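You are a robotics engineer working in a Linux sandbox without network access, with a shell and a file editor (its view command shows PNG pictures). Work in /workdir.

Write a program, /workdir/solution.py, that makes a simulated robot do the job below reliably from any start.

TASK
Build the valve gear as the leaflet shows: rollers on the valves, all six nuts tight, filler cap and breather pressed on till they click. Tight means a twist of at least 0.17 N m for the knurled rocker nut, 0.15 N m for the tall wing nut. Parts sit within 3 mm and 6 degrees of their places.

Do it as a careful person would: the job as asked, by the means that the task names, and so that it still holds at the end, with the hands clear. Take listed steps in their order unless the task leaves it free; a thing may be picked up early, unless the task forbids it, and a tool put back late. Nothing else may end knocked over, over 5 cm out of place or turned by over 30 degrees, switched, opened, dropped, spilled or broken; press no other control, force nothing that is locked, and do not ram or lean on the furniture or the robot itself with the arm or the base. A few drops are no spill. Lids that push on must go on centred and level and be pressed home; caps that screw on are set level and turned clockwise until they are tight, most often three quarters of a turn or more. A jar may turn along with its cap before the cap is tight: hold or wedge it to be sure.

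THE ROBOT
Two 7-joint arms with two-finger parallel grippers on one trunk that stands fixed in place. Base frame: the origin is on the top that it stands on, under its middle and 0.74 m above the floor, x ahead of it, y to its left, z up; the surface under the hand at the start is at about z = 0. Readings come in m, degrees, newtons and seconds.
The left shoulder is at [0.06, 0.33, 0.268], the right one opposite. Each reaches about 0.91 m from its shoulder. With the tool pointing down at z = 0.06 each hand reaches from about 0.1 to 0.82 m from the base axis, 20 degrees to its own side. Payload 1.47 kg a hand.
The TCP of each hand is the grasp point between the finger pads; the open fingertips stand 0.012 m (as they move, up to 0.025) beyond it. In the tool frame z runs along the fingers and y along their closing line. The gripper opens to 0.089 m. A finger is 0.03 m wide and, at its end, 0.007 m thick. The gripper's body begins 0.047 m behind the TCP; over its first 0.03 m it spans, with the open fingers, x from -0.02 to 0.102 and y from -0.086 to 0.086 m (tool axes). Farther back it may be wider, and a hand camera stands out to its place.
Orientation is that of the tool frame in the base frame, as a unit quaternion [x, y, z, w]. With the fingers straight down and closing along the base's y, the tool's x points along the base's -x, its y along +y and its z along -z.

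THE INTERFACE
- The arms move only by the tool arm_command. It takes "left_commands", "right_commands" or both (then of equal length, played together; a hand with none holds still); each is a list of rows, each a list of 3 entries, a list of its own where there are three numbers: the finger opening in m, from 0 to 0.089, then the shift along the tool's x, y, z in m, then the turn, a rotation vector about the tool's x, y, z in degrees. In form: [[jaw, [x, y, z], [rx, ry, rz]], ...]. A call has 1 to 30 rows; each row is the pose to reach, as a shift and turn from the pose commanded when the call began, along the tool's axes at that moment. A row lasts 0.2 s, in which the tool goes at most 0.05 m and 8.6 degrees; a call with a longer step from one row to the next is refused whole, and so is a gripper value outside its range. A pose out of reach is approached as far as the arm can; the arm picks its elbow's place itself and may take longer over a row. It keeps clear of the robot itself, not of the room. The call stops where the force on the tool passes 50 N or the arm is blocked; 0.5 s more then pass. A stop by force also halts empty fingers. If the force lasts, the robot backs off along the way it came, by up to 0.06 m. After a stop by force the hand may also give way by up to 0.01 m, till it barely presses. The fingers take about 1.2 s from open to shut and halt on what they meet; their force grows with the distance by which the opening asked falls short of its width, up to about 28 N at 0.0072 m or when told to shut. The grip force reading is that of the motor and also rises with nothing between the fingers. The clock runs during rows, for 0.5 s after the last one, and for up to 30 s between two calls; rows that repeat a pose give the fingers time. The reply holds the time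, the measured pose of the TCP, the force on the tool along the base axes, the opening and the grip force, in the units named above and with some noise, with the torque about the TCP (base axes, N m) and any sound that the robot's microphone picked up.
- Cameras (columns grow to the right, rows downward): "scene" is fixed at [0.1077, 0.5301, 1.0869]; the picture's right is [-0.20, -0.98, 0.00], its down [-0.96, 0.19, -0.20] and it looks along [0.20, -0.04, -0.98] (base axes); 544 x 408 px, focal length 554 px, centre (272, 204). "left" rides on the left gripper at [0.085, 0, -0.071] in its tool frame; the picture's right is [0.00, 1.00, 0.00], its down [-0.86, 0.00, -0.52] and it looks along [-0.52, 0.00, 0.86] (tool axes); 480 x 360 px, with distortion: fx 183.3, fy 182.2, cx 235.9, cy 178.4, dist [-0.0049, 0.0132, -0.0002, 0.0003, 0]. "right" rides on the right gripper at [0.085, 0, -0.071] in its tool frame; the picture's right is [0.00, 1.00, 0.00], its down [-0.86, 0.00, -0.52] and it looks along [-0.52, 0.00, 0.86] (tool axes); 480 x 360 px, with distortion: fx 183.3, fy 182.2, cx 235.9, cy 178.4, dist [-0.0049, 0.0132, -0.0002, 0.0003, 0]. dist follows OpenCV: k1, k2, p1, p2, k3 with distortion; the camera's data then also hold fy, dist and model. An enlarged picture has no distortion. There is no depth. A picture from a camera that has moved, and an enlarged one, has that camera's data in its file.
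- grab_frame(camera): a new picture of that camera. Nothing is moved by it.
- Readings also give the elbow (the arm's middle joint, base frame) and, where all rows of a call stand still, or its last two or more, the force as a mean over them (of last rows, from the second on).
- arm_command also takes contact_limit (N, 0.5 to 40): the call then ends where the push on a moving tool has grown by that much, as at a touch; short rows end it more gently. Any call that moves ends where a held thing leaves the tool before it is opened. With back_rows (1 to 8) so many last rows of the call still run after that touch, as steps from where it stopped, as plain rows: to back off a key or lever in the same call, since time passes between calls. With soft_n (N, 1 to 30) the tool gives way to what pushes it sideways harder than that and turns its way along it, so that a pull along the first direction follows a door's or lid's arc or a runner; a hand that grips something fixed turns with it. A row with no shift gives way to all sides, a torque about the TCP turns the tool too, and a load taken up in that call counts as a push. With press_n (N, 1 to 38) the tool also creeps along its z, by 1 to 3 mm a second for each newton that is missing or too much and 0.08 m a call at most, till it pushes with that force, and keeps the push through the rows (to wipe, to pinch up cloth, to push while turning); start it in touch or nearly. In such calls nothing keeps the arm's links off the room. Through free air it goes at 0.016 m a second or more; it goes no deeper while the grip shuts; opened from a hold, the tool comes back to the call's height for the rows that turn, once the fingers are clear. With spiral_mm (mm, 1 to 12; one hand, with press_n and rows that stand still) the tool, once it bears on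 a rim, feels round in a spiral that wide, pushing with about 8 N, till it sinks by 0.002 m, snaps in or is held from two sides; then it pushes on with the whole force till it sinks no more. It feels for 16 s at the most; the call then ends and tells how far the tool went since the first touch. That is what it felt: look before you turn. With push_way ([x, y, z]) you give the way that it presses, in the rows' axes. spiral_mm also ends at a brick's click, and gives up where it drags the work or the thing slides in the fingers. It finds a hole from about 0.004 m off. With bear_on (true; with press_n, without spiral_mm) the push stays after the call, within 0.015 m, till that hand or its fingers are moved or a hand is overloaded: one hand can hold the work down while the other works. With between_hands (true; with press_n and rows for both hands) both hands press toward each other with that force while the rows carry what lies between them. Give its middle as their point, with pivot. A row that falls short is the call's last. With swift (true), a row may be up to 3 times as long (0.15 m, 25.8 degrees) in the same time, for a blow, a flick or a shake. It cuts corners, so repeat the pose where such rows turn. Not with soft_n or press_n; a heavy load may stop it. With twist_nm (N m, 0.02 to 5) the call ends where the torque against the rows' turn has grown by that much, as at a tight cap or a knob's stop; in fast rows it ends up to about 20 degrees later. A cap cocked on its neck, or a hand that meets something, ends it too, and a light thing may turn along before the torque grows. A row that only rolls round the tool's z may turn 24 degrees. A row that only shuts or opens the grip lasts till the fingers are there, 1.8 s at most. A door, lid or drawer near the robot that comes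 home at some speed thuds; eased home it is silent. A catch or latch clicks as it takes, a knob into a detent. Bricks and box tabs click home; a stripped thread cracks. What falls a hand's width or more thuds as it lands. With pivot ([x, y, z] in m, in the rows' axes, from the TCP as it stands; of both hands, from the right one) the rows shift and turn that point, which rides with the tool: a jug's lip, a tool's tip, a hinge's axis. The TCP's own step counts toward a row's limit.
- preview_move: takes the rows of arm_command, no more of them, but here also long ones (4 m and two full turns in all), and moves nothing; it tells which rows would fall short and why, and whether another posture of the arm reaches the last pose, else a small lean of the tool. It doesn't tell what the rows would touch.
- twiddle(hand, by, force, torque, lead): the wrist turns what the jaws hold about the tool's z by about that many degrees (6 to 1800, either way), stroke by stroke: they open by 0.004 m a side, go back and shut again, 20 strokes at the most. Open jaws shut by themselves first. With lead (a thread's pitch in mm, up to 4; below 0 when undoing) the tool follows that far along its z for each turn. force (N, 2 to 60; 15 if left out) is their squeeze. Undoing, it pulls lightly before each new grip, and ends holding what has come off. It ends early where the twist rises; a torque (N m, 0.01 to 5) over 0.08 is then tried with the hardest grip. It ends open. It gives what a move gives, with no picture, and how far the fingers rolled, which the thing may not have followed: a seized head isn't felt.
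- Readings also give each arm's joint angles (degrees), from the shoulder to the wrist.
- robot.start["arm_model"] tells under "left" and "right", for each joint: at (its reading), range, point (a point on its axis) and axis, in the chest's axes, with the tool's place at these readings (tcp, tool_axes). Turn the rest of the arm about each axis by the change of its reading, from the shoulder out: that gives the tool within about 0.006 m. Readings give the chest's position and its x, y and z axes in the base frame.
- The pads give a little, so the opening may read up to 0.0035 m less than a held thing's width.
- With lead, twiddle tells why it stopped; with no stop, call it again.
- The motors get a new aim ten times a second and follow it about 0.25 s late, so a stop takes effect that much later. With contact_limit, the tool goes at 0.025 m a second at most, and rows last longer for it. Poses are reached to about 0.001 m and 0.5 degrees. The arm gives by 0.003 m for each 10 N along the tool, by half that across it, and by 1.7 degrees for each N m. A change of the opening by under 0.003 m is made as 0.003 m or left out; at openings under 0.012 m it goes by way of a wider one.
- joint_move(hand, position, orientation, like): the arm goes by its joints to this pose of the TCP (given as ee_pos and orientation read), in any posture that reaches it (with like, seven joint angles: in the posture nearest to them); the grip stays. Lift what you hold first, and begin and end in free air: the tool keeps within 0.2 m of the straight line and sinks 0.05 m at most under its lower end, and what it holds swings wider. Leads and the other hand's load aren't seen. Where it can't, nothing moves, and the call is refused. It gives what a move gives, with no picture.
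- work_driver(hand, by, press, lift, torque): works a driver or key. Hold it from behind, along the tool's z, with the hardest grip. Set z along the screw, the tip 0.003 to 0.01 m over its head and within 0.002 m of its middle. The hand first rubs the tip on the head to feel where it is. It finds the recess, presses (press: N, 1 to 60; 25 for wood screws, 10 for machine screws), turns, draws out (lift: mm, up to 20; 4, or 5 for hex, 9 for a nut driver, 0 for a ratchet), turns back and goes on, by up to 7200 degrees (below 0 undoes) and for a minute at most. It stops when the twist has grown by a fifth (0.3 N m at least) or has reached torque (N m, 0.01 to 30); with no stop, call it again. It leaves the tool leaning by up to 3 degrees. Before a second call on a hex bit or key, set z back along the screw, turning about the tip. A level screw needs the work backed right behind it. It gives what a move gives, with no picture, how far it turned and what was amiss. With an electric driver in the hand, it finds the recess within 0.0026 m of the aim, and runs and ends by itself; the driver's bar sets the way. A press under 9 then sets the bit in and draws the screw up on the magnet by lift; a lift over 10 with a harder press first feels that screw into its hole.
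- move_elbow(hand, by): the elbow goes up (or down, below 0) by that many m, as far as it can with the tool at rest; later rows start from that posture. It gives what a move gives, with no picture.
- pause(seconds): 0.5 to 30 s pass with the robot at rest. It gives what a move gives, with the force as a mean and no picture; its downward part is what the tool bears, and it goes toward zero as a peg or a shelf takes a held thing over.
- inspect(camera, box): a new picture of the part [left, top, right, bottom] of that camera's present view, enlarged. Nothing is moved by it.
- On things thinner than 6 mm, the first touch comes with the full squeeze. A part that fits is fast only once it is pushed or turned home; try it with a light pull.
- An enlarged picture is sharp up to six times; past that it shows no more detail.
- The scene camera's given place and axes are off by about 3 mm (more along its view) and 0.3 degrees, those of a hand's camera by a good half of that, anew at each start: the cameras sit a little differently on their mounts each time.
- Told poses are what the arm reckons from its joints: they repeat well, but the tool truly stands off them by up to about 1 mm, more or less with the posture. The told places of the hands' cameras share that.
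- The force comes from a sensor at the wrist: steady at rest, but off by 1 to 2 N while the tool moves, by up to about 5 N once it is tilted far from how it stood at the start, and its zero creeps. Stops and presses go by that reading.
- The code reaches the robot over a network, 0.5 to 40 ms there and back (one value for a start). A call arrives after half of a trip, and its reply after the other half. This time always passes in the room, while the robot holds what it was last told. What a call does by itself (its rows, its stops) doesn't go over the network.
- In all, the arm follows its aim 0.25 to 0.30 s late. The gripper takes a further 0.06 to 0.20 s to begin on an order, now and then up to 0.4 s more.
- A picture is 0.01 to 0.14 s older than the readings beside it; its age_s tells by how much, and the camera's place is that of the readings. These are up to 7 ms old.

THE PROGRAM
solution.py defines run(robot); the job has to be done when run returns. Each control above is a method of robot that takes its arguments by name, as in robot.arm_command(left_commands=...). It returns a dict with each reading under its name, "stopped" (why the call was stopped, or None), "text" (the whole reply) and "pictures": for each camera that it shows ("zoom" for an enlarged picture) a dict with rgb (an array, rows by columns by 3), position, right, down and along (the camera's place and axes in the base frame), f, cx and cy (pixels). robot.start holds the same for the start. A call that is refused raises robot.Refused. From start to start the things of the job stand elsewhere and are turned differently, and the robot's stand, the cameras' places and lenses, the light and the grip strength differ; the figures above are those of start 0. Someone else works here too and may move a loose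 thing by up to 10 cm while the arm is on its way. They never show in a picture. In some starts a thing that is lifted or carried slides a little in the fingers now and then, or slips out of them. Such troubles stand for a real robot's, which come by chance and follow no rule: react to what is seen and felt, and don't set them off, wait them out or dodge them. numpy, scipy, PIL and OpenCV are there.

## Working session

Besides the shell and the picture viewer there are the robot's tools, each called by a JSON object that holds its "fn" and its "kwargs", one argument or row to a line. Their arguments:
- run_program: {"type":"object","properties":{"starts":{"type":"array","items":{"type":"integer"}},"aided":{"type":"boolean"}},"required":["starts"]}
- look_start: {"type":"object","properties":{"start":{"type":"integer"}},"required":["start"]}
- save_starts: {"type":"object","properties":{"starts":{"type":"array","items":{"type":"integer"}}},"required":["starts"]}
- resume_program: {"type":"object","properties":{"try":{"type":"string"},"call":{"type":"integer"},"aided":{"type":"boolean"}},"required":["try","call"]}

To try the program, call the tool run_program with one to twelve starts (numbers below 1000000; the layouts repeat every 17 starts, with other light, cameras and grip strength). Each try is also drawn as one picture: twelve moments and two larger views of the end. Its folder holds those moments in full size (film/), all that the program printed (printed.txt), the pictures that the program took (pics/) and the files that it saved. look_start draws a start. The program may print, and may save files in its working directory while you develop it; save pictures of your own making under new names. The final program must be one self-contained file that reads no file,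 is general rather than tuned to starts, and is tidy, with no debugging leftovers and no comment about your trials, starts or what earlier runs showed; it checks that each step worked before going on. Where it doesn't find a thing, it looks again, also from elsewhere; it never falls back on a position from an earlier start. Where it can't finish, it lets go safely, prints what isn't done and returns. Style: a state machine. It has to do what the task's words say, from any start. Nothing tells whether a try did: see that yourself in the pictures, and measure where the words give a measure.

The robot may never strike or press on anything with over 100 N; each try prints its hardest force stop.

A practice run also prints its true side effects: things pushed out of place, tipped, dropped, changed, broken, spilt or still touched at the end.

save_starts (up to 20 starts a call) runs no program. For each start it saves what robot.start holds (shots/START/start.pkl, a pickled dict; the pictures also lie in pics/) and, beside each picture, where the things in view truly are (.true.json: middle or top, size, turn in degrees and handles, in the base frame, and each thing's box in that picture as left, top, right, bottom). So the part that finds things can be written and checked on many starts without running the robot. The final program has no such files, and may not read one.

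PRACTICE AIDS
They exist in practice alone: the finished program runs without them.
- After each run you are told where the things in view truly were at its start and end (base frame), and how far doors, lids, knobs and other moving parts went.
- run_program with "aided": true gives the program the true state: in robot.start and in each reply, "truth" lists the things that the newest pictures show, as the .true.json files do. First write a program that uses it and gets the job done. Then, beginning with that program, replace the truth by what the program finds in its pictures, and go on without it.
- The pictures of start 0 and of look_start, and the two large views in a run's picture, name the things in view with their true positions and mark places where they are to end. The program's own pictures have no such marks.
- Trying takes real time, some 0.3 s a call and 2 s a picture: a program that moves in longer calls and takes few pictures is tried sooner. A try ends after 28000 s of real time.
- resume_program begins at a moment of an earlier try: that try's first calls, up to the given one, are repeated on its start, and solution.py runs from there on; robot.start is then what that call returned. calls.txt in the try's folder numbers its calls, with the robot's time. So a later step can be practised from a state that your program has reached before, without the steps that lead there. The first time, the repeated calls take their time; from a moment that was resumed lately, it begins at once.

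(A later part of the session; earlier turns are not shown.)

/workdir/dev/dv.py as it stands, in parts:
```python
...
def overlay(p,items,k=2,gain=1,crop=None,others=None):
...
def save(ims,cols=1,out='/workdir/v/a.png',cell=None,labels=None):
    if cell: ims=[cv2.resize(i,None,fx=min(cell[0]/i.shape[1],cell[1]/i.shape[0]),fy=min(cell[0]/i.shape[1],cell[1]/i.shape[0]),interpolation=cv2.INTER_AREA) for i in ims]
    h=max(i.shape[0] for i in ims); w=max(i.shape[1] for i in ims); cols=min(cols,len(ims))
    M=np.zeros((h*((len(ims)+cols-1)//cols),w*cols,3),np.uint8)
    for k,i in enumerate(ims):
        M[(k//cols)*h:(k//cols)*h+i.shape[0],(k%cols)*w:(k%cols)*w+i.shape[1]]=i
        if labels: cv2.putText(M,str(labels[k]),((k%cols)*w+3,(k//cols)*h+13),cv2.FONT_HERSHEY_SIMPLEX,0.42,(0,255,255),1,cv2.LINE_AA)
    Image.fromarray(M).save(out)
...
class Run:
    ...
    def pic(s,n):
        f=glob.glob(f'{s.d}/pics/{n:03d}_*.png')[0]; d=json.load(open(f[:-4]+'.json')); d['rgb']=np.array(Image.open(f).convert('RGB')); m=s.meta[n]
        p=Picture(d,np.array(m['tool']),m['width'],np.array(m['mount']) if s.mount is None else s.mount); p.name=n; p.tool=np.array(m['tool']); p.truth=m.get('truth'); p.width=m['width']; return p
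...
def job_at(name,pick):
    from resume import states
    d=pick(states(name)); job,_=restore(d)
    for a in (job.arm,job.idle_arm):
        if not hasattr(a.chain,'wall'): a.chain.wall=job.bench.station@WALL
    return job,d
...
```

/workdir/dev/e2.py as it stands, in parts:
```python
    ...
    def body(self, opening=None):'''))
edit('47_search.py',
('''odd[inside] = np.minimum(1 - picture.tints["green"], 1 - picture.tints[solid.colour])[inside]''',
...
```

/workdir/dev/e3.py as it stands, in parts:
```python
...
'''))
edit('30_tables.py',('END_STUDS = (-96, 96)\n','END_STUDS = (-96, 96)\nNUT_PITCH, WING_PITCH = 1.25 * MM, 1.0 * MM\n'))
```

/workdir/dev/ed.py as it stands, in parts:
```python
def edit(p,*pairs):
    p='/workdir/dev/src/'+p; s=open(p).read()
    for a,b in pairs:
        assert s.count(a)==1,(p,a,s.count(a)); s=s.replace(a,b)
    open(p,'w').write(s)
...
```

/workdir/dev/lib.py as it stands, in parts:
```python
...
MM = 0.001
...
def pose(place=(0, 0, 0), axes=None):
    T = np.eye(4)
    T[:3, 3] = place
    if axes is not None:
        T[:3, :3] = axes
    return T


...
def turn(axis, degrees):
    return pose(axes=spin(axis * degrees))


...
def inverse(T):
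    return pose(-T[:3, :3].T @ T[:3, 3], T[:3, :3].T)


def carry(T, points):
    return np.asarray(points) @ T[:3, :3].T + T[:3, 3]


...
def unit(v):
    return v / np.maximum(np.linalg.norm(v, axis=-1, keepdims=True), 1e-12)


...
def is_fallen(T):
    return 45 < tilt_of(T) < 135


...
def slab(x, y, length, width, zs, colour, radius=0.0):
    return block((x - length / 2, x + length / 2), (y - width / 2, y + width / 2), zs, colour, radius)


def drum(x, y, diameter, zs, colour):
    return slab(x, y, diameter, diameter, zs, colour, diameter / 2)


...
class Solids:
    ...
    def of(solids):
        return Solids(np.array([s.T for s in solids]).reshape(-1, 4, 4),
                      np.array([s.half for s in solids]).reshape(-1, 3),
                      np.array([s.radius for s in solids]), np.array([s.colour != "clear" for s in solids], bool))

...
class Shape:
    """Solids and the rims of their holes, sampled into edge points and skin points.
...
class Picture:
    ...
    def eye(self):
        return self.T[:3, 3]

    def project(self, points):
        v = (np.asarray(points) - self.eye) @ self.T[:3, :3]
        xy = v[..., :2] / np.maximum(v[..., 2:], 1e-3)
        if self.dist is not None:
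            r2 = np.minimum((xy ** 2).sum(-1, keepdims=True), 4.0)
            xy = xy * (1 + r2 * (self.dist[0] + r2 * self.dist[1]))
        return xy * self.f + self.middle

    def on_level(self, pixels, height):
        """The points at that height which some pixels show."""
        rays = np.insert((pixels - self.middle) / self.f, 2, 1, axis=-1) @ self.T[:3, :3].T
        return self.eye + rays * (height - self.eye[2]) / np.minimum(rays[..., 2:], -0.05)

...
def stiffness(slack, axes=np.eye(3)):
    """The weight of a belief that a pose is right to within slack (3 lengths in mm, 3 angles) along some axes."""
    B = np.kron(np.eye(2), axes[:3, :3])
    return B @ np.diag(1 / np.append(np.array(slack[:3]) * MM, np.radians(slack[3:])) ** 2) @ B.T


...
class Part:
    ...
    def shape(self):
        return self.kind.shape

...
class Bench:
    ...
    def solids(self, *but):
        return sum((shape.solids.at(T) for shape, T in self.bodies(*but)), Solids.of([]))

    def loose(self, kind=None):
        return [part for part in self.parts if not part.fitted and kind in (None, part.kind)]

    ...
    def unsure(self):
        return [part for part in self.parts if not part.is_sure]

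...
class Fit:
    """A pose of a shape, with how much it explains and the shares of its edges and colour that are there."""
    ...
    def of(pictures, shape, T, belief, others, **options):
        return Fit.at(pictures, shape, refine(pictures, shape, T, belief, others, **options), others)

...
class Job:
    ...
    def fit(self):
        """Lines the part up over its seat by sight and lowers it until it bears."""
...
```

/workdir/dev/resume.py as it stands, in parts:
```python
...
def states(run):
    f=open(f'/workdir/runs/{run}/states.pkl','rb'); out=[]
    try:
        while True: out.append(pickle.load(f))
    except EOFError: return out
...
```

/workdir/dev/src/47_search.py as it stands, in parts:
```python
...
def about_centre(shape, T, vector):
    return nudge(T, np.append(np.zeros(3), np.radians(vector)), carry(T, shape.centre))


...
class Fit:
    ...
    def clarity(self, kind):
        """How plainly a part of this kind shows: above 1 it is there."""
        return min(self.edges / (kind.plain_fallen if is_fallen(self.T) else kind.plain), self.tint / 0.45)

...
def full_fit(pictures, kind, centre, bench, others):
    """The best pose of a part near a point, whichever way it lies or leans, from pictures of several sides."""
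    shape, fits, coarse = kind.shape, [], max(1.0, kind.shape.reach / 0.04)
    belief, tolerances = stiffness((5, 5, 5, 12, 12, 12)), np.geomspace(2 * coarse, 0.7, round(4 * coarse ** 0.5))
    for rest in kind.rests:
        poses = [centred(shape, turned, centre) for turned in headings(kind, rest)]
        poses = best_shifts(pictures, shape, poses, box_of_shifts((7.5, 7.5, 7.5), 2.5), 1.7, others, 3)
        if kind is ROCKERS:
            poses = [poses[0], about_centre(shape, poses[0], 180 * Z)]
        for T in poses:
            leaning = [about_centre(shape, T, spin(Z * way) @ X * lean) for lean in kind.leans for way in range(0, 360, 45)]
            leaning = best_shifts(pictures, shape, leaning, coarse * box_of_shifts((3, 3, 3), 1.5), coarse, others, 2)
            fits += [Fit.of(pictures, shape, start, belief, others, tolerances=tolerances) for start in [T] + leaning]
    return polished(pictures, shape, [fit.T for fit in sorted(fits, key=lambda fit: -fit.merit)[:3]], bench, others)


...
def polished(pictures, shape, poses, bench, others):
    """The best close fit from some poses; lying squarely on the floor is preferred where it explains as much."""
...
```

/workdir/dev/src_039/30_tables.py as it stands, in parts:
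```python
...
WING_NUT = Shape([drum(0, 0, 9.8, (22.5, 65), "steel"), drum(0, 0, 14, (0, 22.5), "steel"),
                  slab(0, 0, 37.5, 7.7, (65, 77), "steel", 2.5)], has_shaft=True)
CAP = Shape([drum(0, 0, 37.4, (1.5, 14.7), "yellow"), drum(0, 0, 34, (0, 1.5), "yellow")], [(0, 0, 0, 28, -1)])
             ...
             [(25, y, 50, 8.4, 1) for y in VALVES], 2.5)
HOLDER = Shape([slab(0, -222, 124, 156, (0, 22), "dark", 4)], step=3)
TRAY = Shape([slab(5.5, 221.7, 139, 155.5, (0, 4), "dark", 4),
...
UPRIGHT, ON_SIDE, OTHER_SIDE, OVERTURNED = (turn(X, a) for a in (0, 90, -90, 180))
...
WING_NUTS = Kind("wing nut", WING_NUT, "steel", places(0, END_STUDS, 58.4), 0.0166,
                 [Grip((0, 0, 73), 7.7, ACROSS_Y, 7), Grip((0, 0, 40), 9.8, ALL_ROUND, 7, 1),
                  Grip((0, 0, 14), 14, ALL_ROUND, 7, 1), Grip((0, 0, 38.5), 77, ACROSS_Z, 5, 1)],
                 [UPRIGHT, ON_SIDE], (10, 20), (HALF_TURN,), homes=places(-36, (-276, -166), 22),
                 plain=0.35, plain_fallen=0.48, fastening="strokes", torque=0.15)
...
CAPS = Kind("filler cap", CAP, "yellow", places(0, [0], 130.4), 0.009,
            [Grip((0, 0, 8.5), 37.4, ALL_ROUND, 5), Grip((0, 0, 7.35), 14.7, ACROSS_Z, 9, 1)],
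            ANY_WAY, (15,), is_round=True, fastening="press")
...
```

```bash
cd /workdir; sed -n 340,660p dev/src/70_job.py
```

```text
        slid = best_of([Fit.of([picture], shape, T, stiffness((4, 0.4, 4, 1, 8, 2), arm.T), others) for T in poses]
                       + [Fit.of([picture], shape, pads @ turn(X, a) @ inverse(pads) @ part.T,
                                 stiffness((3, 1, 3, 3, 6, 3), arm.T), others,
                                 tolerances=(4, 4, 3, 3, 2, 2, 1.5, 1, 0.7, 0.5)) for a in part.kind.rolls])
        say('  true', true_of(picture, part))  #DBG
        say('  hold', picture.name, *(f'{f} {((inverse(arm.T) @ f.T - arm.hold)[:3, 3] / MM).round(1)} {spin_of(inverse(arm.T) @ f.T @ inverse(arm.hold)).round(1)}' for f in (fit, slid)))  #DBG
        is_slight = span(spin_of(slid.T @ inverse(fit.T))) < 12
        lead = 15 if has_missed and is_slight and slid.edges > fit.edges + 0.06 else 70
        if slid.merit > fit.merit + (0 if fit.edges < min(part.kind.plain, slid.edges - 0.18) else lead):
            self.to_seat &= part.stands or is_slight
            fit = slid
        if fit.edges < part.kind.plain - 0.2:
            raise Trouble(f"the {part.kind.name} does not show in the fingers")
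        arm.hold, part.T = inverse(arm.T) @ fit.T, fit.T
        return picture

    def let_go(self, opening, rise=0.05):
        """Opens the fingers and draws them up gently, giving way to what they then bear on."""
        arm, top = self.arm, self.arm.aim[2, 3] + rise
        arm.load = None
        arm.jaw(opening)
        for limit in (8, 12, 18, 25):
            arm.go(pose(arm.T[:3, 3] + np.clip(arm.force, -3, 3) * (1, 1, 0) * 0.1 * MM, arm.aim[:3, :3]))
            if not arm.feel(raised(arm.aim, top), limit, 0.005):
                return
            say('  caught', show(arm.T), arm.force)  #DBG
        raise Trouble("the fingers are caught")

    def back_out(self, opening, way):
        """Lets go, drawing the fingers back along their length before they rise, for the part may overhang them."""
        arm = self.arm
        arm.load = None
        arm.jaw(opening)
        arm.feel(arm.aim @ shift(z=-way), 10, 0.003)
        say('  backed out', show(arm.T), arm.force, arm.width, arm.reply['stopped'])  #DBG
        self.let_go(opening, 0.03)

    def lay_down(self):
        """Lays the part on a free spot, to take it better from there."""
        arm, part = self.arm, self.arm.load
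        found = at_rest(arm, self.seat if part.kind is self.kind else None, self.in_way_of)
        if not found:
            raise Trouble(f"there is no place to lay the {part.kind.name}")
        self.bench.failed_tools.append(found.T)
        arm.travel(shift(z=0.04) @ found.T, [found.T])
        arm.feel(shift(z=-0.002) @ found.T, 3, 0.003)
        say('  laid', show(part.T), arm.force)  #DBG
        self.bench.failed_tools.pop()
        part.T, part.moves = self.bench.levelled(part.shape, part.T), part.moves + 1
        self.setbacks += 1
        self.back_out(found.opening, 0.036)
        return State.CHOOSE

    # -- fitting a part

    def fit(self):
        """Lines the part up over its seat by sight and lowers it until it bears."""
        arm, bench, part, kind = self.arm, self.bench, self.part, self.kind
        if self.retries:
            self.measure_hold()
        self.stance = at_seat(arm, kind, self.seat, inverse(arm.hold), arm.held_width, Relief(bench.solids(part)), 3 * MM)
        if not self.stance:
            return State.LAY_DOWN
        path = seat_path(kind, self.stance.T)
        arm.travel(path[0], path[1:])
        seat, arm.sounds = self.seat, ""
        for attempt in range(1 if kind.fall else 2):
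            seat = self.line_up(seat, has_missed=attempt > 0)
            arm.feel(shift(z=kind.fall or -0.002) @ seat @ inverse(arm.hold), 6)
            say(f'  lowered to {(part.T[2, 3] - seat[2, 3]) / MM:.1f}', arm.force, arm.reply['left_torque'], (arm.reply['stopped'] or '')[:40])  #DBG
            if self.is_threaded(seat) if kind.fall else self.goes_in(seat):
                return State.FASTEN
            arm.go(shift(z=max(0.004, seat[2, 3] + kind.entry + 0.006 - part.T[2, 3])) @ arm.aim, step=0.01)
        raise Trouble(f"the {kind.name} does not go home")

    def goes_in(self, seat):
        """Whether the part is in its hole or on its stud; where it bears on the rim, feels round for the way in.
        A nut that has strayed far on the way has gone down beside its stud."""
        kind, wiggle = self.kind, np.linspace(0.5, 2.5, 25) * np.sin(np.linspace(0, 6 * np.pi, 25))
        lined_up, wanted = self.arm.T, seat[2, 3] + (min(kind.entry - 0.002, 0.011) if kind.fastening else 0.002)
        if kind is RODS and not self.taps_in(seat):
            return False
        for options in [{"spiral_mm": 3}] + ([] if kind.is_round else [{"turns": wiggle}]):
            if self.part.T[2, 3] > wanted:
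                self.arm.push(6, **options)
                say(f'  {list(options)[0]} to {(self.part.T[2, 3] - seat[2, 3]) / MM:.1f}', self.arm.reply['stopped'], self.arm.force)  #DBG
        has_strayed = kind.torque > 0 and span(self.arm.T[:2, 3], lined_up[:2, 3]) > 0.003
        return seat[2, 3] - 0.005 < self.part.T[2, 3] < wanted and not has_strayed

    def taps_in(self, seat):
        """Whether a rod gets past the rim of its hole. It is lifted from try to try: dragging would turn it in the pads."""
        arm, below_rim = self.arm, seat[2, 3] + self.kind.entry - 0.008
        home = shift(z=-0.002) @ seat @ inverse(arm.hold)
        for heading in (0, 180, 90, 270):
            if self.part.T[2, 3] > below_rim:
                tool = pose(spin(Z * (yaw_of(home) + heading)) @ X * 2 * MM) @ home
                arm.go(shift(z=0.006) @ arm.aim)
                arm.go(raised(tool, arm.aim[2, 3]))
                arm.feel(tool, 4)
                say(f'  tap {heading} to {(self.part.T[2, 3] - seat[2, 3]) / MM:.1f}', arm.force)  #DBG
        return self.part.T[2, 3] < below_rim

    def is_threaded(self, seat):
        """Whether both holes of the gasket are on their studs. It gives way in the pads, so only a look tells."""
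        self.measure_hold()
        say('  holes', ((carry(self.part.T, np.outer(END_STUDS, Y) * MM)[:, 2] - seat[2, 3]) / MM).round(1), self.arm.width)  #DBG
        return carry(self.part.T, np.outer(END_STUDS, Y) * MM)[:, 2].max() < seat[2, 3] + self.kind.entry - 0.0035

    def line_up(self, seat, has_missed):
        """Brings the part just above its seat, measuring both in one picture; gives the seat as seen from there."""
        arm, bench, part, kind = self.arm, self.bench, self.part, self.kind
        over = shift(z=kind.entry + 0.005)
        for _ in range(4):
            seat = nearest_likeness(kind, seat, part.T)
            tool = over @ seat @ inverse(arm.hold)
            arm.go(pose((*tool[:2, 3], max(tool[2, 3], arm.T[2, 3])), tool[:3, :3]), step=0.02)
            if arm.off(tool) > 0.003 and arm.feel(tool, 4, 0.004):
                arm.go(shift(z=0.01) @ arm.aim)
            picture = self.measure_hold(0.04, has_missed)
            if not self.to_seat:
                raise Trouble(f"the {kind.name} has turned in the fingers")
            head = Fit.of([picture], HEAD, bench.station, stiffness((1.5, 1.5, 0.5, 0.15, 0.15, 0.2)), bench.solids(HEAD))
            seat = nearest_likeness(kind, head.T @ self.steps[0][1], part.T)
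            error = np.abs(corners(part.shape, over @ seat) - corners(part.shape, part.T))[:, :2].max()
            say('  head', head, ((head.T - bench.station)[:3, 3] / MM).round(1), f'error {error / MM:.1f}')  #DBG
            if error < 0.003:
                arm.go(over @ seat @ inverse(arm.hold))
                return seat
        raise Trouble(f"the {kind.name} cannot be lined up")

    def fasten(self):
        """Makes the part fast or just lets it go; one that has to fall the last bit is then measured anew."""
        getattr(self, self.kind.fastening or ("slip_out" if self.kind.fall else "leave"))()
        if self.kind.fall:
            self.part.T, self.setbacks = shift(z=-self.kind.fall / 2) @ self.part.T, self.setbacks + 1
            return State.CHOOSE
        return State.CHECK

    def leave(self):
        self.let_go(self.stance.opening)

    def slip_out(self):
        """Lets the gasket fall. The inner finger has no room beside the rockers, so it leans out before it rises."""
        arm, opening = self.arm, self.stance.opening
        arm.load = None
        arm.jaw(opening)
        tips = carry(arm.aim, (0, 0, fingertip(opening) - 0.005))
        along = self.seat[:3, 1] * np.sign(carry(inverse(self.seat), tips)[0])
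        arm.feel(pose(tips) @ turn(along, 10) @ pose(-tips) @ arm.aim, 10)
        say('  leant', show(arm.T), arm.force, arm.width, arm.reply['stopped'])  #DBG
        self.back_out(opening, 0.03)

    def twiddle(self):
        """Runs a knurled nut down its stud till it is tight, setting the hand to the nut's height now and then."""
        arm, part, bottom = self.arm, self.part, self.seat[2, 3]
        arm.load, height, grip = None, min(part.T[2, 3] - bottom, NUT_THREAD), self.kind.grips[0]
        above_nut = (grip.middle[2] - grip.depth) * MM + fingertip(grip.width * MM)
        for _ in range(12):
            reply = arm.call("twiddle", hand=arm.side, by=540, lead=NUT_PITCH / MM, torque=self.kind.torque + 0.05)
            say('  twiddle', show(arm.T), f'{((arm.T @ arm.hold)[2, 3] - self.seat[2, 3]) / MM:.1f}', reply.get('fingers rolled'), reply['stopped'], arm.sounds, arm.width)  #DBG
            height = max(0.0, height - NUT_PITCH * reply["fingers rolled"] / 360)
            part.T = pose((*part.T[:2, 3], bottom + height), part.T[:3, :3])
            part.is_fast = "torque asked for" in (reply["stopped"] or "")
            if reply["stopped"]:
                break
            arm.go(shift(z=part.T[2, 3] + above_nut - arm.T[2, 3]) @ arm.aim, arm.width)
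        self.let_go(max(self.stance.opening, arm.width))
        if not part.is_fast:
            raise Trouble(f"the {part.kind.name} does not get tight")

    def strokes(self):
        """Screws a wing nut down by half turns, taking the fingers off and back in between, till it is tight."""
        arm, part, axis = self.arm, self.part, self.arm.aim
        arm.load = None
        for _ in range(30):
            gone = wrap(spin_of(inverse(axis) @ arm.aim)[2] - 90) + 90
            if gone > 150:
                axis, gone = shift(z=-WING_PITCH / 2) @ axis, gone - 180
                arm.jaw(0.02)
                arm.rows([(0.02, (0, 0, -0.02), (0, 0, 0))] * 2)
                if arm.T[2, 3] < axis[2, 3] + 0.015:
                    break
                arm.rows([(0.02, (0, 0, 0), (0, 0, -19.9 * k)) for k in range(1, 10)])
                arm.go(axis @ turn(Z, gone))
                arm.jaw(0.0)
            if arm.width < 0.003:
                break
            turns = np.linspace(0, min(180 - gone, 179.5), 10)[1:]
            reply = arm.rows([(0.0, (0, 0, WING_PITCH * a / 360), (0, 0, a)) for a in turns], twist_nm=0.1)
            say('  stroke', show(arm.T), f'{((arm.T @ arm.hold)[2, 3] - self.seat[2, 3]) / MM:.1f}', arm.force, arm.torque, (reply['stopped'] or '')[:60])  #DBG
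            part.is_fast = bool(reply["stopped"]) and self.nip_up()
            part.T = arm.T @ arm.hold
            if part.is_fast:
                break
        self.let_go(0.02)
        if not part.is_fast:
            raise Trouble(f"the {part.kind.name} does not get tight")

    def nip_up(self):
        """Turns on in small steps; tells whether the twist at rest has passed that of a tight nut."""
        arm = self.arm
        for _ in range(10):
            arm.rows([(0.0, (0, 0, 0), (0, 0, min(k, 3))) for k in range(1, 7)])
            twist = arm.torque[2] + np.cross(arm.T[:3, 3] - self.seat[:3, 3], arm.force)[2]  #DBG
            say('   nip', show(arm.T), arm.force, arm.torque, f'{twist:.3f}', arm.reply['stopped'], arm.sounds)  #DBG
            if arm.torque[2] > self.kind.torque + 0.06:
                return True
        return False

    def press(self):
        """Presses the part on till it clicks: in the fingers and, if that does not do, with their shut tips."""
        arm, part = self.arm, self.part
        part.is_fast = self.clicks(15, 20, 25)
        part.T = pose((*part.T[:2, 3], self.seat[2, 3]), part.T[:3, :3])
        self.let_go(self.stance.opening, 0.04)
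        if part.is_fast:
            return
        tips = pose(carry(part.T, (0, 0, part.shape.cloud[:, 2].max() + fingertip(0.0))), arm.aim[:3, :3])
        arm.jaw(0.0)
        arm.go(shift(z=0.016) @ tips)
        arm.feel(shift(z=-0.004) @ tips, 4)
        part.is_fast = arm.T[2, 3] < tips[2, 3] + 0.007 and self.clicks(25, 31, 37)
        arm.go(shift(z=0.04) @ arm.aim, step=0.015)
        if not part.is_fast:
            raise Trouble(f"the {part.kind.name} does not click")

    def clicks(self, *forces):
        """Presses down ever harder, till the click is heard; tells whether it was."""
        for force in forces:
            if "snap" not in self.arm.sounds:
                self.arm.push(force)
                say('  press', force, f'{(self.part.T[2, 3] - self.seat[2, 3]) / MM:.1f} {self.arm.T[2, 3] / MM:.1f}', self.arm.force, self.arm.sounds)  #DBG
        return "snap" in self.arm.sounds

    def check(self):
        """Looks whether the part, now let go, sits in its place; if that is not plain, also from other sides."""
        arm, part, kind = self.arm, self.part, self.kind
        seat, others = nearest_likeness(kind, self.seat, part.T), self.bench.solids(part)
        part.T, pictures = seat, [arm.picture(corners(part.shape, seat), 0.02)]
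        while True:
            slack = (1.5, 1.5, 1, 1, 1, 4) if len(pictures) == 1 else (3, 3, 3, 3, 3, 6)
            fit = Fit.of(pictures, part.shape, seat, stiffness(slack), others)
            say('  check', [p.name for p in pictures], fit, ((fit.T - seat)[:3, 3] / MM).round(1), true_of(pictures[-1], part))  #DBG
            if fit.edges > kind.plain + (0.1, 0.0, -0.05)[len(pictures) - 1] and sits(kind, fit.T, seat):
                return self.next_step()
            if len(pictures) == 3:
                raise Trouble(f"the {kind.name} does not sit in its place")
            eyes = [picture.eye for picture in pictures]
            pictures.append(arm.look(corners(part.shape, seat), 0.17 + part.shape.reach, 0.015, eyes, at=part))

    def next_step(self):
        self.part.fitted, self.part, self.setbacks = True, None, 0
        self.steps.pop(0)
        return State.CHOOSE

    # -- when a step has failed

    def recover(self):
        """Goes on with the part if it is still in the fingers; else takes the hand away and looks for the part."""
        arm, bench, part = self.arm, self.bench, self.arm.load
        if bench.station is None:
            return State.GET_READY
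        if part:
            arm.jaw(0.0)
            say('  holding', arm.width, arm.sounds, show(arm.T))  #DBG
        if part and arm.width > 0.002:
            self.retries += 1
            if arm.T[2, 3] < 0.2 and arm.feel(shift(z=0.04) @ arm.aim, 12, 0.004):
                self.let_go(min(arm.width + 0.008, WIDEST))
                return State.CHOOSE
            is_sound = arm.width > arm.held_width - 0.0055
            return State.FIT if is_sound and self.to_seat and self.retries % 3 == 1 else State.LAY_DOWN
        arm.load = None
        if part:
            seats = [nearest_likeness(part.kind, self.seat, part.T)] if part.kind is self.kind else []
            self.lose(part, self.origin, *seats)
        elif self.part in bench.parts:
            self.part.setbacks += 0.5
            if self.part.setbacks > 2.5 and not self.part.stands and not self.part.is_fast:
                bench.forget(self.part)
        if arm.T[2, 3] < 0.2:
            if not part and arm.opening < 0.001 < arm.width:
                arm.jaw(min(arm.width + 0.008, WIDEST))
            clear = arm.aim @ shift(z=-0.04)
            if arm.feel(clear, 10, 0.005):
                arm.feel(clear, 25, 0.005)
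        return State.IDENTIFY if part else State.CHOOSE

    def lose(self, part, *catches):
        """Notes where a part that has left the fingers is to be looked for: first where it may have dropped straight in."""
        self.bench.parts.remove(part)
        self.bench.mirages, self.lost_at, self.part = [], part.centre * (1, 1, 0), None
        for T in catches:
            if span(T[:2, 3], part.T[:2, 3]) < 0.04:
                self.bench.note(Part(part.kind, T, 1.0))

    def finish(self):
        """Puts down whatever is still in the fingers and takes the hand clear of the work."""
        arm = self.arm
        if arm.load:
            with suppress(Trouble):
                self.lay_down()
        if arm.load:
            with suppress(Trouble):
                arm.feel(shift(z=-arm.aim[2, 3]) @ arm.aim, 4, 0.005)
            self.let_go(min(arm.width + 0.012, WIDEST))
        arm.go(raised(arm.aim, 0.25))
        return None


def run(robot):
    Job(robot).run()
```

```bash
cd /workdir; grep -n "examined wing\|recognised.*wing\|third view\|impossible" runs/040_start148/log.txt | cut -c1-220 | head -30; echo; grep -n "examined wing\|recognised.*wing\|impossible" runs/040_start145/log.txt | cut -c1-220 | head -20; cat dev/resume.py | head -40
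```

```text
89:  examined wing nut [154, 156] <(252.7,-184.2,22.3) yaw -0.4 tilt 0.1 m293 e0.65 t0.82> from (253.1,-183.3,21.4) yaw 0.0 tilt 0.1
111:   recognised [190] 103 wing nut <(204.3,-168.0,28.9) yaw 47.7 tilt 89.8v m207 e0.52 t0.91> g nut:207 guide:91 ocker:19
117:  examined wing nut [194, 196] <(253.1,-73.8,21.2) yaw -0.0 tilt 0.1 m302 e0.69 t0.81> from (253.1,-73.3,21.5) yaw 0.0 tilt 0.1
155:  examined wing nut [307, 309] <(204.3,-167.4,28.6) yaw 46.6 tilt 88.8v m441 e0.54 t0.94> from (204.3,-168.0,28.9) yaw 47.7 tilt 89.8v
156:   recognised [307, 309] 50 wing nut <(203.9,-167.6,31.1) yaw 45.7 tilt 87.0v m444 e0.56 t0.93> g nut:444 guide:202 ather:135 d nut:89 ocker:102
157:  third view 311 <(204.4,-167.4,28.2) yaw 46.6 tilt 88.7v m668 e0.57 t0.94>
167:   recognised [327] 79 wing nut <(216.5,-186.1,22.2) yaw 82.8 tilt 11.1 m81 e0.10 t0.97> guide:78 g nut:81 ather:73
176:   recognised [360] 55 wing nut <(182.6,-176.4,18.9) yaw 41.1 tilt 84.6v m169 e0.58 t0.85> guide:31 ocker:13 d nut:-4 g nut:169 ather:-16 r cap:-47
182:  examined wing nut [363, 365] <(193.9,-168.0,29.8) yaw 39.0 tilt 75.3v m92 e0.30 t0.62> from (182.6,-176.4,18.9) yaw 41.1 tilt 84.6v
183:   recognised [363, 365] 50 wing nut <(228.7,-182.5,-32.8) yaw -40.8 tilt 11.2 m147 e0.42 t0.83> g nut:147 guide:84 ocker:78 ather:-30
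185:  third view 372 <(229.3,-182.9,-32.9) yaw -41.0 tilt 10.7 m170 e0.36 t0.73>
186:  impossible wing nut (229.3,-182.9,-32.9) yaw -41.0 tilt 10.7 1.198349260097511
189:   recognised [375] 69 wing nut <(231.0,-123.5,26.6) yaw 14.3 tilt 85.4 m108 e0.08 t0.99> g nut:108 guide:93 ather:70
209:  examined wing nut [439, 441] <(291.5,163.5,43.6) yaw 179.8 tilt 0.2 m104 e0.27 t0.98> from (289.5,159.4,50.0) yaw 179.5 tilt 3.5
210:   recognised [439, 441] 50 wing nut <(303.1,143.2,20.4) yaw 90.0 tilt 25.3 m173 e0.42 t0.90> g nut:173
211:  third view 443 <(301.3,147.6,20.5) yaw 90.0 tilt 27.1 m178 e0.33 t0.86>
212:  impossible wing nut (301.3,147.6,20.5) yaw 90.0 tilt 27.1 1.1945988279219082
215:  examined wing nut [445, 447] <(334.4,-2.4,-6.4) yaw 79.6 tilt 0.2 m-53 e0.26 t0.25> from (329.9,0.4,5.4) yaw -54.2 tilt 2.6
216:   recognised [445, 447] 50 wing nut <(314.3,-19.8,5.1) yaw -2.7 tilt 9.9 m84 e0.40 t0.63> ocker:38 guide:55 g nut:84 ather:45
217:  third view 449 <(314.3,-19.2,5.2) yaw -2.7 tilt 10.2 m-8 e0.30 t0.41>
230:  examined wing nut [456, 458] <(308.9,-19.5,-8.0) yaw -3.8 tilt 0.4 m-14 e0.35 t0.29> from (314.3,-19.2,5.2) yaw -2.7 tilt 10.2
231:   recognised [456, 458] 50 wing nut <(313.9,1.8,2.0) yaw 178.4 tilt 13.8 m110 e0.42 t0.92> g nut:110 ocker:55 guide:27 ather:-3
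233:  third view 462 <(314.5,1.2,2.5) yaw 178.2 tilt 14.4 m133 e0.33 t0.93>
234:  impossible wing nut (314.5,1.2,2.5) yaw 178.2 tilt 14.4 1.2099631758003158
237:   recognised [465] 80 wing nut <(188.0,-177.6,9.1) yaw 55.4 tilt 82.6 m123 e0.40 t0.80> g nut:123 guide:100 ocker:52
239:   recognised [469] 65 wing nut <(229.0,-121.8,28.6) yaw 23.6 tilt 82.8 m114 e0.10 t1.00> guide:106 g nut:114 ather:62
249:  examined wing nut [500, 502] <(195.2,-169.0,27.3) yaw 47.5 tilt 89.8v m229 e0.45 t0.69> from (188.0,-177.6,9.1) yaw 55.4 tilt 82.6
254:   recognised [505] 88 wing nut <(193.8,-168.8,7.0) yaw 47.9 tilt 90.0v m88 e0.42 t0.69> g nut:88 guide:59 ather:61
264:  examined wing nut [536, 538] <(307.7,41.0,100.2) yaw -0.3 tilt 0.1 m125 e0.21 t0.94> from (304.4,38.6,106.7) yaw -90.3 tilt 3.4
265:   recognised [536, 538] 50 wing nut <(314.6,10.1,44.1) yaw -171.4 tilt 80.1 m172 e0.08 t0.98> g nut:172

126:  examined wing nut [195, 197] <(204.4,265.2,21.5) yaw 0.0 tilt 0.2 m282 e0.65 t0.81> from (205.3,266.5,22.4) yaw 0.2 tilt 0.1
173:  examined wing nut [296, 298] <(224.5,615.4,109.6) yaw -47.2 tilt 0.2 m1 e0.15 t0.65> from (228.0,620.4,121.7) yaw -91.2 tilt 1.3
174:   recognised [296, 298] 50 wing nut <(235.7,568.1,1.0) yaw -66.2 tilt 10.8 m80 e0.15 t1.00> g nut:80
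177:  examined wing nut [300, 303] <(227.1,563.3,101.7) yaw -99.4 tilt 0.1 m57 e0.21 t0.74> from (222.0,558.6,114.0) yaw 96.4 tilt 1.8
181:  examined wing nut [305, 307] <(296.6,637.1,45.6) yaw -73.6 tilt 0.3 m-49 e0.22 t0.39> from (294.6,639.4,54.5) yaw -75.4 tilt 17.4
187:  examined wing nut [312, 315] <(205.6,262.9,10.3) yaw 133.4 tilt 0.1 m40 e0.08 t0.88> from (205.3,266.5,22.4) yaw 0.2 tilt 0.1
188:   recognised [312, 315] 50 wing nut <(255.0,293.4,24.1) yaw -90.0 tilt 85.3v m209 e0.15 t1.00> g nut:209 ather:96 d nut:74 guide:56
191:  examined wing nut [317, 319] <(240.3,448.4,59.3) yaw 0.5 tilt 0.2 m-18 e0.25 t0.45> from (240.6,446.7,58.6) yaw 0.2 tilt 0.1
192:   recognised [317, 319] 50 wing nut <(273.6,472.3,47.5) yaw -91.9 tilt 83.0 m192 e0.28 t0.99> g nut:192
201:  examined wing nut [326, 328] <(204.2,375.2,22.4) yaw 0.3 tilt 0.0 m333 e0.72 t0.83> from (204.9,376.5,22.3) yaw 0.2 tilt 0.1
265:  examined wing nut [509, 512] <(223.7,459.9,115.0) yaw -42.1 tilt 0.1 m-101 e0.14 t0.26> from (218.8,463.8,120.6) yaw -100.4 tilt 17.3
269:  examined wing nut [514, 516] <(294.9,645.6,-3.6) yaw 107.1 tilt 0.2 m51 e0.30 t0.59> from (298.9,641.7,7.0) yaw 0.1 tilt 3.1
274:  examined wing nut [518, 522] <(211.3,270.3,11.5) yaw 0.3 tilt 0.2 m94 e0.14 t0.96> from (205.3,266.5,22.4) yaw 0.2 tilt 0.1
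275:   recognised [518, 522] 50 wing nut <(254.7,259.5,36.7) yaw -90.3 tilt 77.8v m224 e0.09 t1.00> g nut:224 ather:107 d nut:67 ocker:-2
278:  examined wing nut [524, 526] <(207.2,374.4,16.0) yaw 0.7 tilt 0.0 m68 e0.11 t0.92> from (204.9,376.5,22.3) yaw 0.2 tilt 0.1
279:   recognised [524, 526] 50 wing nut <(254.4,377.7,34.3) yaw -87.7 tilt 78.4v m207 e0.08 t1.00> g nut:207 ather:93 d nut:65
282:  examined wing nut [528, 530] <(238.1,641.6,69.5) yaw -0.1 tilt 0.1 m22 e0.29 t0.52> from (239.9,638.7,58.3) yaw 0.2 tilt 0.1
283:   recognised [528, 530] 50 wing nut <(226.1,614.8,21.7) yaw -0.1 tilt 4.4 m116 e0.48 t0.87> g nut:116
285:  impossible wing nut (225.8,611.9,21.0) yaw -0.7 tilt 6.4 1.3607818456181997
305:  examined wing nut [569, 572] <(283.4,414.8,14.2) yaw 0.1 tilt 0.2 m-61 e0.19 t0.37> from (284.8,417.7,3.6) yaw -104.8 tilt 2.8
"""resume.py RUN TIME [STATE] [extra.py]: builds solution.py to go on from the checkpoint at that time"""
import sys,pickle,base64,os
sys.path.insert(0,'/workdir/dev'); import build
def states(run):
    f=open(f'/workdir/runs/{run}/states.pkl','rb'); out=[]
    try:
        while True: out.append(pickle.load(f))
    except EOFError: return out
if __name__=='__main__':
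    run,t=sys.argv[1],float(sys.argv[2]); rest=sys.argv[3:]
    extra=''.join(open(a).read() for a in rest if a.endswith('.py')); names=[a for a in rest if not a.endswith('.py')]
    d=min((d for d in states(run) if not names or d['state']==names[0]),key=lambda d:abs(d['t']-t))
    calls=[l.split() for l in open(f'/workdir/runs/{run}/calls.txt') if l[0].isdigit()]
    n=[c for c in calls if float(c[1])<=d['t']+0.051][-1]
    code=f'''

def run(robot):
    import base64
    job, state = restore(_pickle.loads(base64.b64decode({base64.b64encode(pickle.dumps(d))!r})), robot)
    job.arm.read(robot.start)
    if 'prepare' in globals(): state = prepare(job, state)
    job.run(state)
'''
    open('/workdir/solution.py','w').write(build.source()+code+'\n\n'+extra)
    print(d['t'],d['state'],d['steps'],'-> call',n)
```

```bash
cd /workdir; cp -r dev/src dev/src_040; cat > /tmp/e.py <<'EOF'
from ed import *
edit('30_tables.py',
 ('''HOLDER = Shape([slab(0, -222, 124, 156, (0, 22), "dark", 4)], step=3)''',
  '''HOLDER = Shape([slab(0, -222, 124, 156, (0, 22), "dark", 4),
                *(drum(-36, y, 5, (22, 33), "steel") for y in (-276, -166))], step=3)'''))
edit('47_search.py',
 ('''            poses = [poses[0], about_centre(shape, poses[0], 180 * Z)]
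''','''            poses = [poses[0], about_centre(shape, poses[0], 180 * Z)]
        if kind is WING_NUTS and rest is ON_SIDE:
            poses += [poses[0] @ turn(Z, roll) for roll in (45, 90, 135)]
'''),
 ('''    return polished(pictures, shape, [fit.T for fit in sorted(fits, key=lambda fit: -fit.merit)[:3]], bench, others)''',
  '''    fits.sort(key=lambda fit: (carry(fit.T, shape.cloud)[:, 2].min() < -0.008, -fit.merit))
    return polished(pictures, shape, [fit.T for fit in fits[:3]], bench, others)'''))
EOF
cd dev; PYTHONPATH=. python3 /tmp/e.py; cd ..
cat > /tmp/a.py <<'EOF'
from dv import *
name='040_start148'; r=Run(name)
from resume import states
S=states(name)
print([(round(d['t']),d['state']) for d in S][30:60])
job,d=job_at(name,lambda S:[d for d in S if d['state']=='IDENTIFY'][2])
b=job.bench
pics=[r.pic(363),r.pic(365)]
others=b.solids(*[p for p in b.loose() if p.kind is WING_NUTS and not p.stands],*b.unsure())
t=time.time(); f=full_fit(pics,WING_NUTS,carry(pose((0.1826,-0.1764,0.0189))@turn(Z,41+90)@turn(X,85),WING_NUT.centre),b,others); print(f,time.time()-t)
for c in ((0.21,-0.19,0.025),(0.215,-0.195,0.025)):
    f=full_fit(pics,WING_NUTS,np.array(c),b,others); print(f,f.clarity(WING_NUTS),carry(f.T,WING_NUT.centre))
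print([ (x['name'],x.get('middle')) for x in (pics[0].truth or []) if 'wing' in x['name']])
save([overlay(p,[(WING_NUT,f.T),(HOLDER,b.station)],k=1) for p in pics],2)
EOF
./py /tmp/a.py
```

```text
[(272, 'MEASURE'), (282, 'PLAN'), (282, 'PICK'), (299, 'FIT'), (314, 'FASTEN'), (449, 'CHECK'), (449, 'CHOOSE'), (449, 'MEASURE'), (468, 'PLAN'), (468, 'DRAG'), (488, 'SEARCH'), (547, 'IDENTIFY'), (547, 'SEARCH'), (549, 'IDENTIFY'), (549, 'CHOOSE'), (549, 'MEASURE'), (577, 'CHOOSE'), (577, 'SEARCH'), (614, 'IDENTIFY'), (614, 'SEARCH'), (670, 'IDENTIFY'), (687, 'IDENTIFY'), (702, 'IDENTIFY'), (702, 'CHOOSE'), (702, 'MEASURE'), (702, 'PLAN'), (702, 'PICK'), (706, 'RECOVER'), (709, 'CHOOSE'), (709, 'MEASURE')]
<(195.1,-118.9,18.3) yaw 39.9 tilt 88.8 m1 e0.06 t0.66> 2.0583078861236572
<(192.9,-169.5,32.8) yaw -120.7 tilt 81.1v m230 e0.44 t0.76> 0.9141614926717826 [ 0.2221 -0.194   0.0269]
<(194.5,-169.2,28.7) yaw 47.1 tilt 88.7v m286 e0.50 t0.75> 1.0492577880421268 [ 0.223  -0.1951  0.0278]
[]
```

View /workdir/v/a.png

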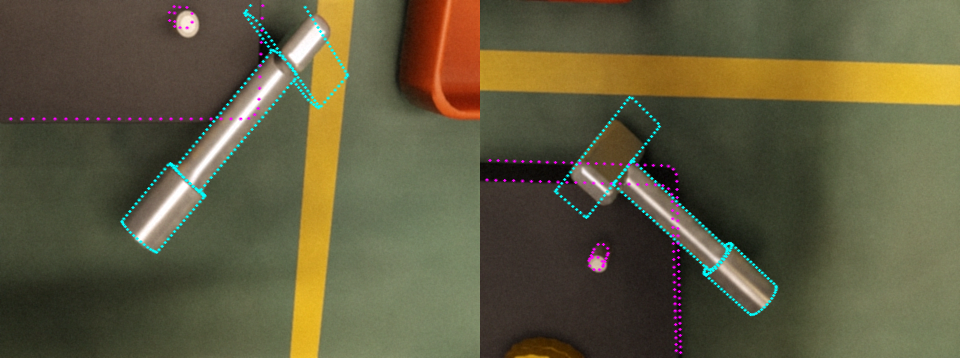

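```bash
cd /workdir; cat >> /tmp/a.py <<'EOF'
for roll in range(0,180,20):
    g=Fit.of(pics,WING_NUT,f.T@turn(Z,roll),stiffness((5,5,5,12,12,12)),others,tolerances=(2,1.4,1,0.7)); print(roll,g,g.T[2,0].round(2))
# peg
def tri(ps,px):
    A=[];B=[]
    for p,u in zip(ps,px):
        d=unit(p.on_level(np.array(u,float),0.0)-p.eye); M=np.eye(3)-np.outer(d,d); A.append(M);B.append(M@p.eye)
    return np.linalg.lstsq(np.vstack(A),np.concatenate(B),rcond=None)[0]
print(carry(inverse(b.station),tri(pics,[(187,24),(597-480,263)]))/MM)
EOF
./py /tmp/a.py | tail -10
```

```text
0 <(194.5,-169.2,28.7) yaw 47.1 tilt 88.9v m286 e0.50 t0.75> 0.4
20 <(194.5,-169.2,28.6) yaw 46.6 tilt 89.1v m297 e0.51 t0.78> 0.74
40 <(194.3,-169.0,28.8) yaw 43.0 tilt 88.4v m327 e0.57 t0.83> 0.94
60 <(194.6,-169.0,28.4) yaw 44.8 tilt 89.4v m341 e0.60 t0.85> 0.98
80 <(194.2,-169.0,29.2) yaw -123.4 tilt 87.7v m320 e0.58 t0.83> 0.97
100 <(194.4,-169.1,29.1) yaw -130.0 tilt 87.9v m297 e0.57 t0.76> 0.76
120 <(194.5,-169.3,28.6) yaw -131.6 tilt 89.1v m289 e0.55 t0.74> 0.61
140 <(194.5,-169.2,28.6) yaw -131.7 tilt 89.0v m286 e0.54 t0.74> 0.58
160 <(194.4,-169.1,28.6) yaw -132.5 tilt 88.9v m279 e0.50 t0.74> -0.15
[ -37.2327 -276.8572   35.0216]
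```

```bash
cd /workdir; cat > /tmp/e.py <<'EOF'
from ed import *
edit('30_tables.py',('(22, 33)','(22, 36)'))
edit('47_search.py',
 ('''        if kind is WING_NUTS and rest is ON_SIDE:
            poses += [poses[0] @ turn(Z, roll) for roll in (45, 90, 135)]
''',''),
 ('''    return polished(pictures, shape, [fit.T for fit in fits[:3]], bench, others)''',
  '''    rolled = [fits[0].T @ turn(Z, roll) for roll in range(30, 180, 30) if kind is WING_NUTS and is_fallen(fits[0].T)]
    return polished(pictures, shape, [fit.T for fit in fits[:3]] + rolled, bench, others)'''))
EOF
cd dev; PYTHONPATH=. python3 /tmp/e.py; cd ..; ./py /tmp/a.py | sed -n 2,4p
cat > /tmp/b.py <<'EOF'
from dv import *
name='040_start146'; r=Run(name)
job,d=job_at(name,lambda S:[d for d in S if d['state']=='MEASURE' and d['t']>1245][0])
b=job.bench
cap=[p for p in b.parts if p.kind is CAPS][0]
others=b.solids(cap,*b.unsure())
ims=[]
for ns in ((861,863),(868,870),(890,892)):
    pics=[r.pic(n) for n in ns]
    line=[l for l in r.log if f'examined filler cap {list(ns)}' in l]; print(line)
    f=full_fit(pics,CAPS,cap.centre,b,others); print(f)
    for p in pics: ims.append(overlay(p,[(CAP,f.T)],k=2,crop=15))
    for p in pics:
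        px=p.project(carry(f.T,CAP.cloud)); lo=np.maximum(0,px.min(0)-15).astype(int); hi=(px.max(0)+15).astype(int)
        ims.append(cv2.resize((255*(p.rgb[lo[1]:hi[1],lo[0]:hi[0]]/255.)**0.8).astype(np.uint8),None,fx=2,fy=2,interpolation=cv2.INTER_CUBIC))
save(ims,4,cell=(380,380))
EOF
./py /tmp/b.py
```

```text
<(195.1,-118.9,18.3) yaw 39.9 tilt 88.8 m1 e0.06 t0.66> 1.697972059249878
<(189.9,-164.9,28.8) yaw 39.6 tilt 88.7v m239 e0.44 t0.81> 0.9155966559193991 [ 0.2183 -0.1908  0.0279]
<(194.6,-169.2,28.9) yaw 39.6 tilt 88.4v m356 e0.62 t0.85> 1.2935860822851948 [ 0.223  -0.1951  0.0278]
['  examined filler cap [861, 863] <(299.7,369.9,4.7) yaw 56.2 tilt 7.9 m390 e0.69 t0.98> from (298.8,370.7,1.5) yaw -79.5 tilt 11.9']
<(299.7,369.9,4.6) yaw 16.4 tilt 7.8 m389 e0.69 t0.97>
['  examined filler cap [868, 870] <(299.5,371.2,5.2) yaw -33.0 tilt 14.8 m387 e0.69 t0.98> from (299.0,370.8,4.4) yaw -93.0 tilt 12.1']
<(299.5,371.2,5.2) yaw -56.0 tilt 14.7 m386 e0.68 t0.98>
['  examined filler cap [890, 892] <(300.7,372.6,4.5) yaw -40.6 tilt 16.4 m423 e0.78 t0.98> from (300.0,371.2,4.3) yaw -82.9 tilt 16.8']
<(300.7,372.6,4.5) yaw -5.4 tilt 16.4 m419 e0.78 t0.98>
```

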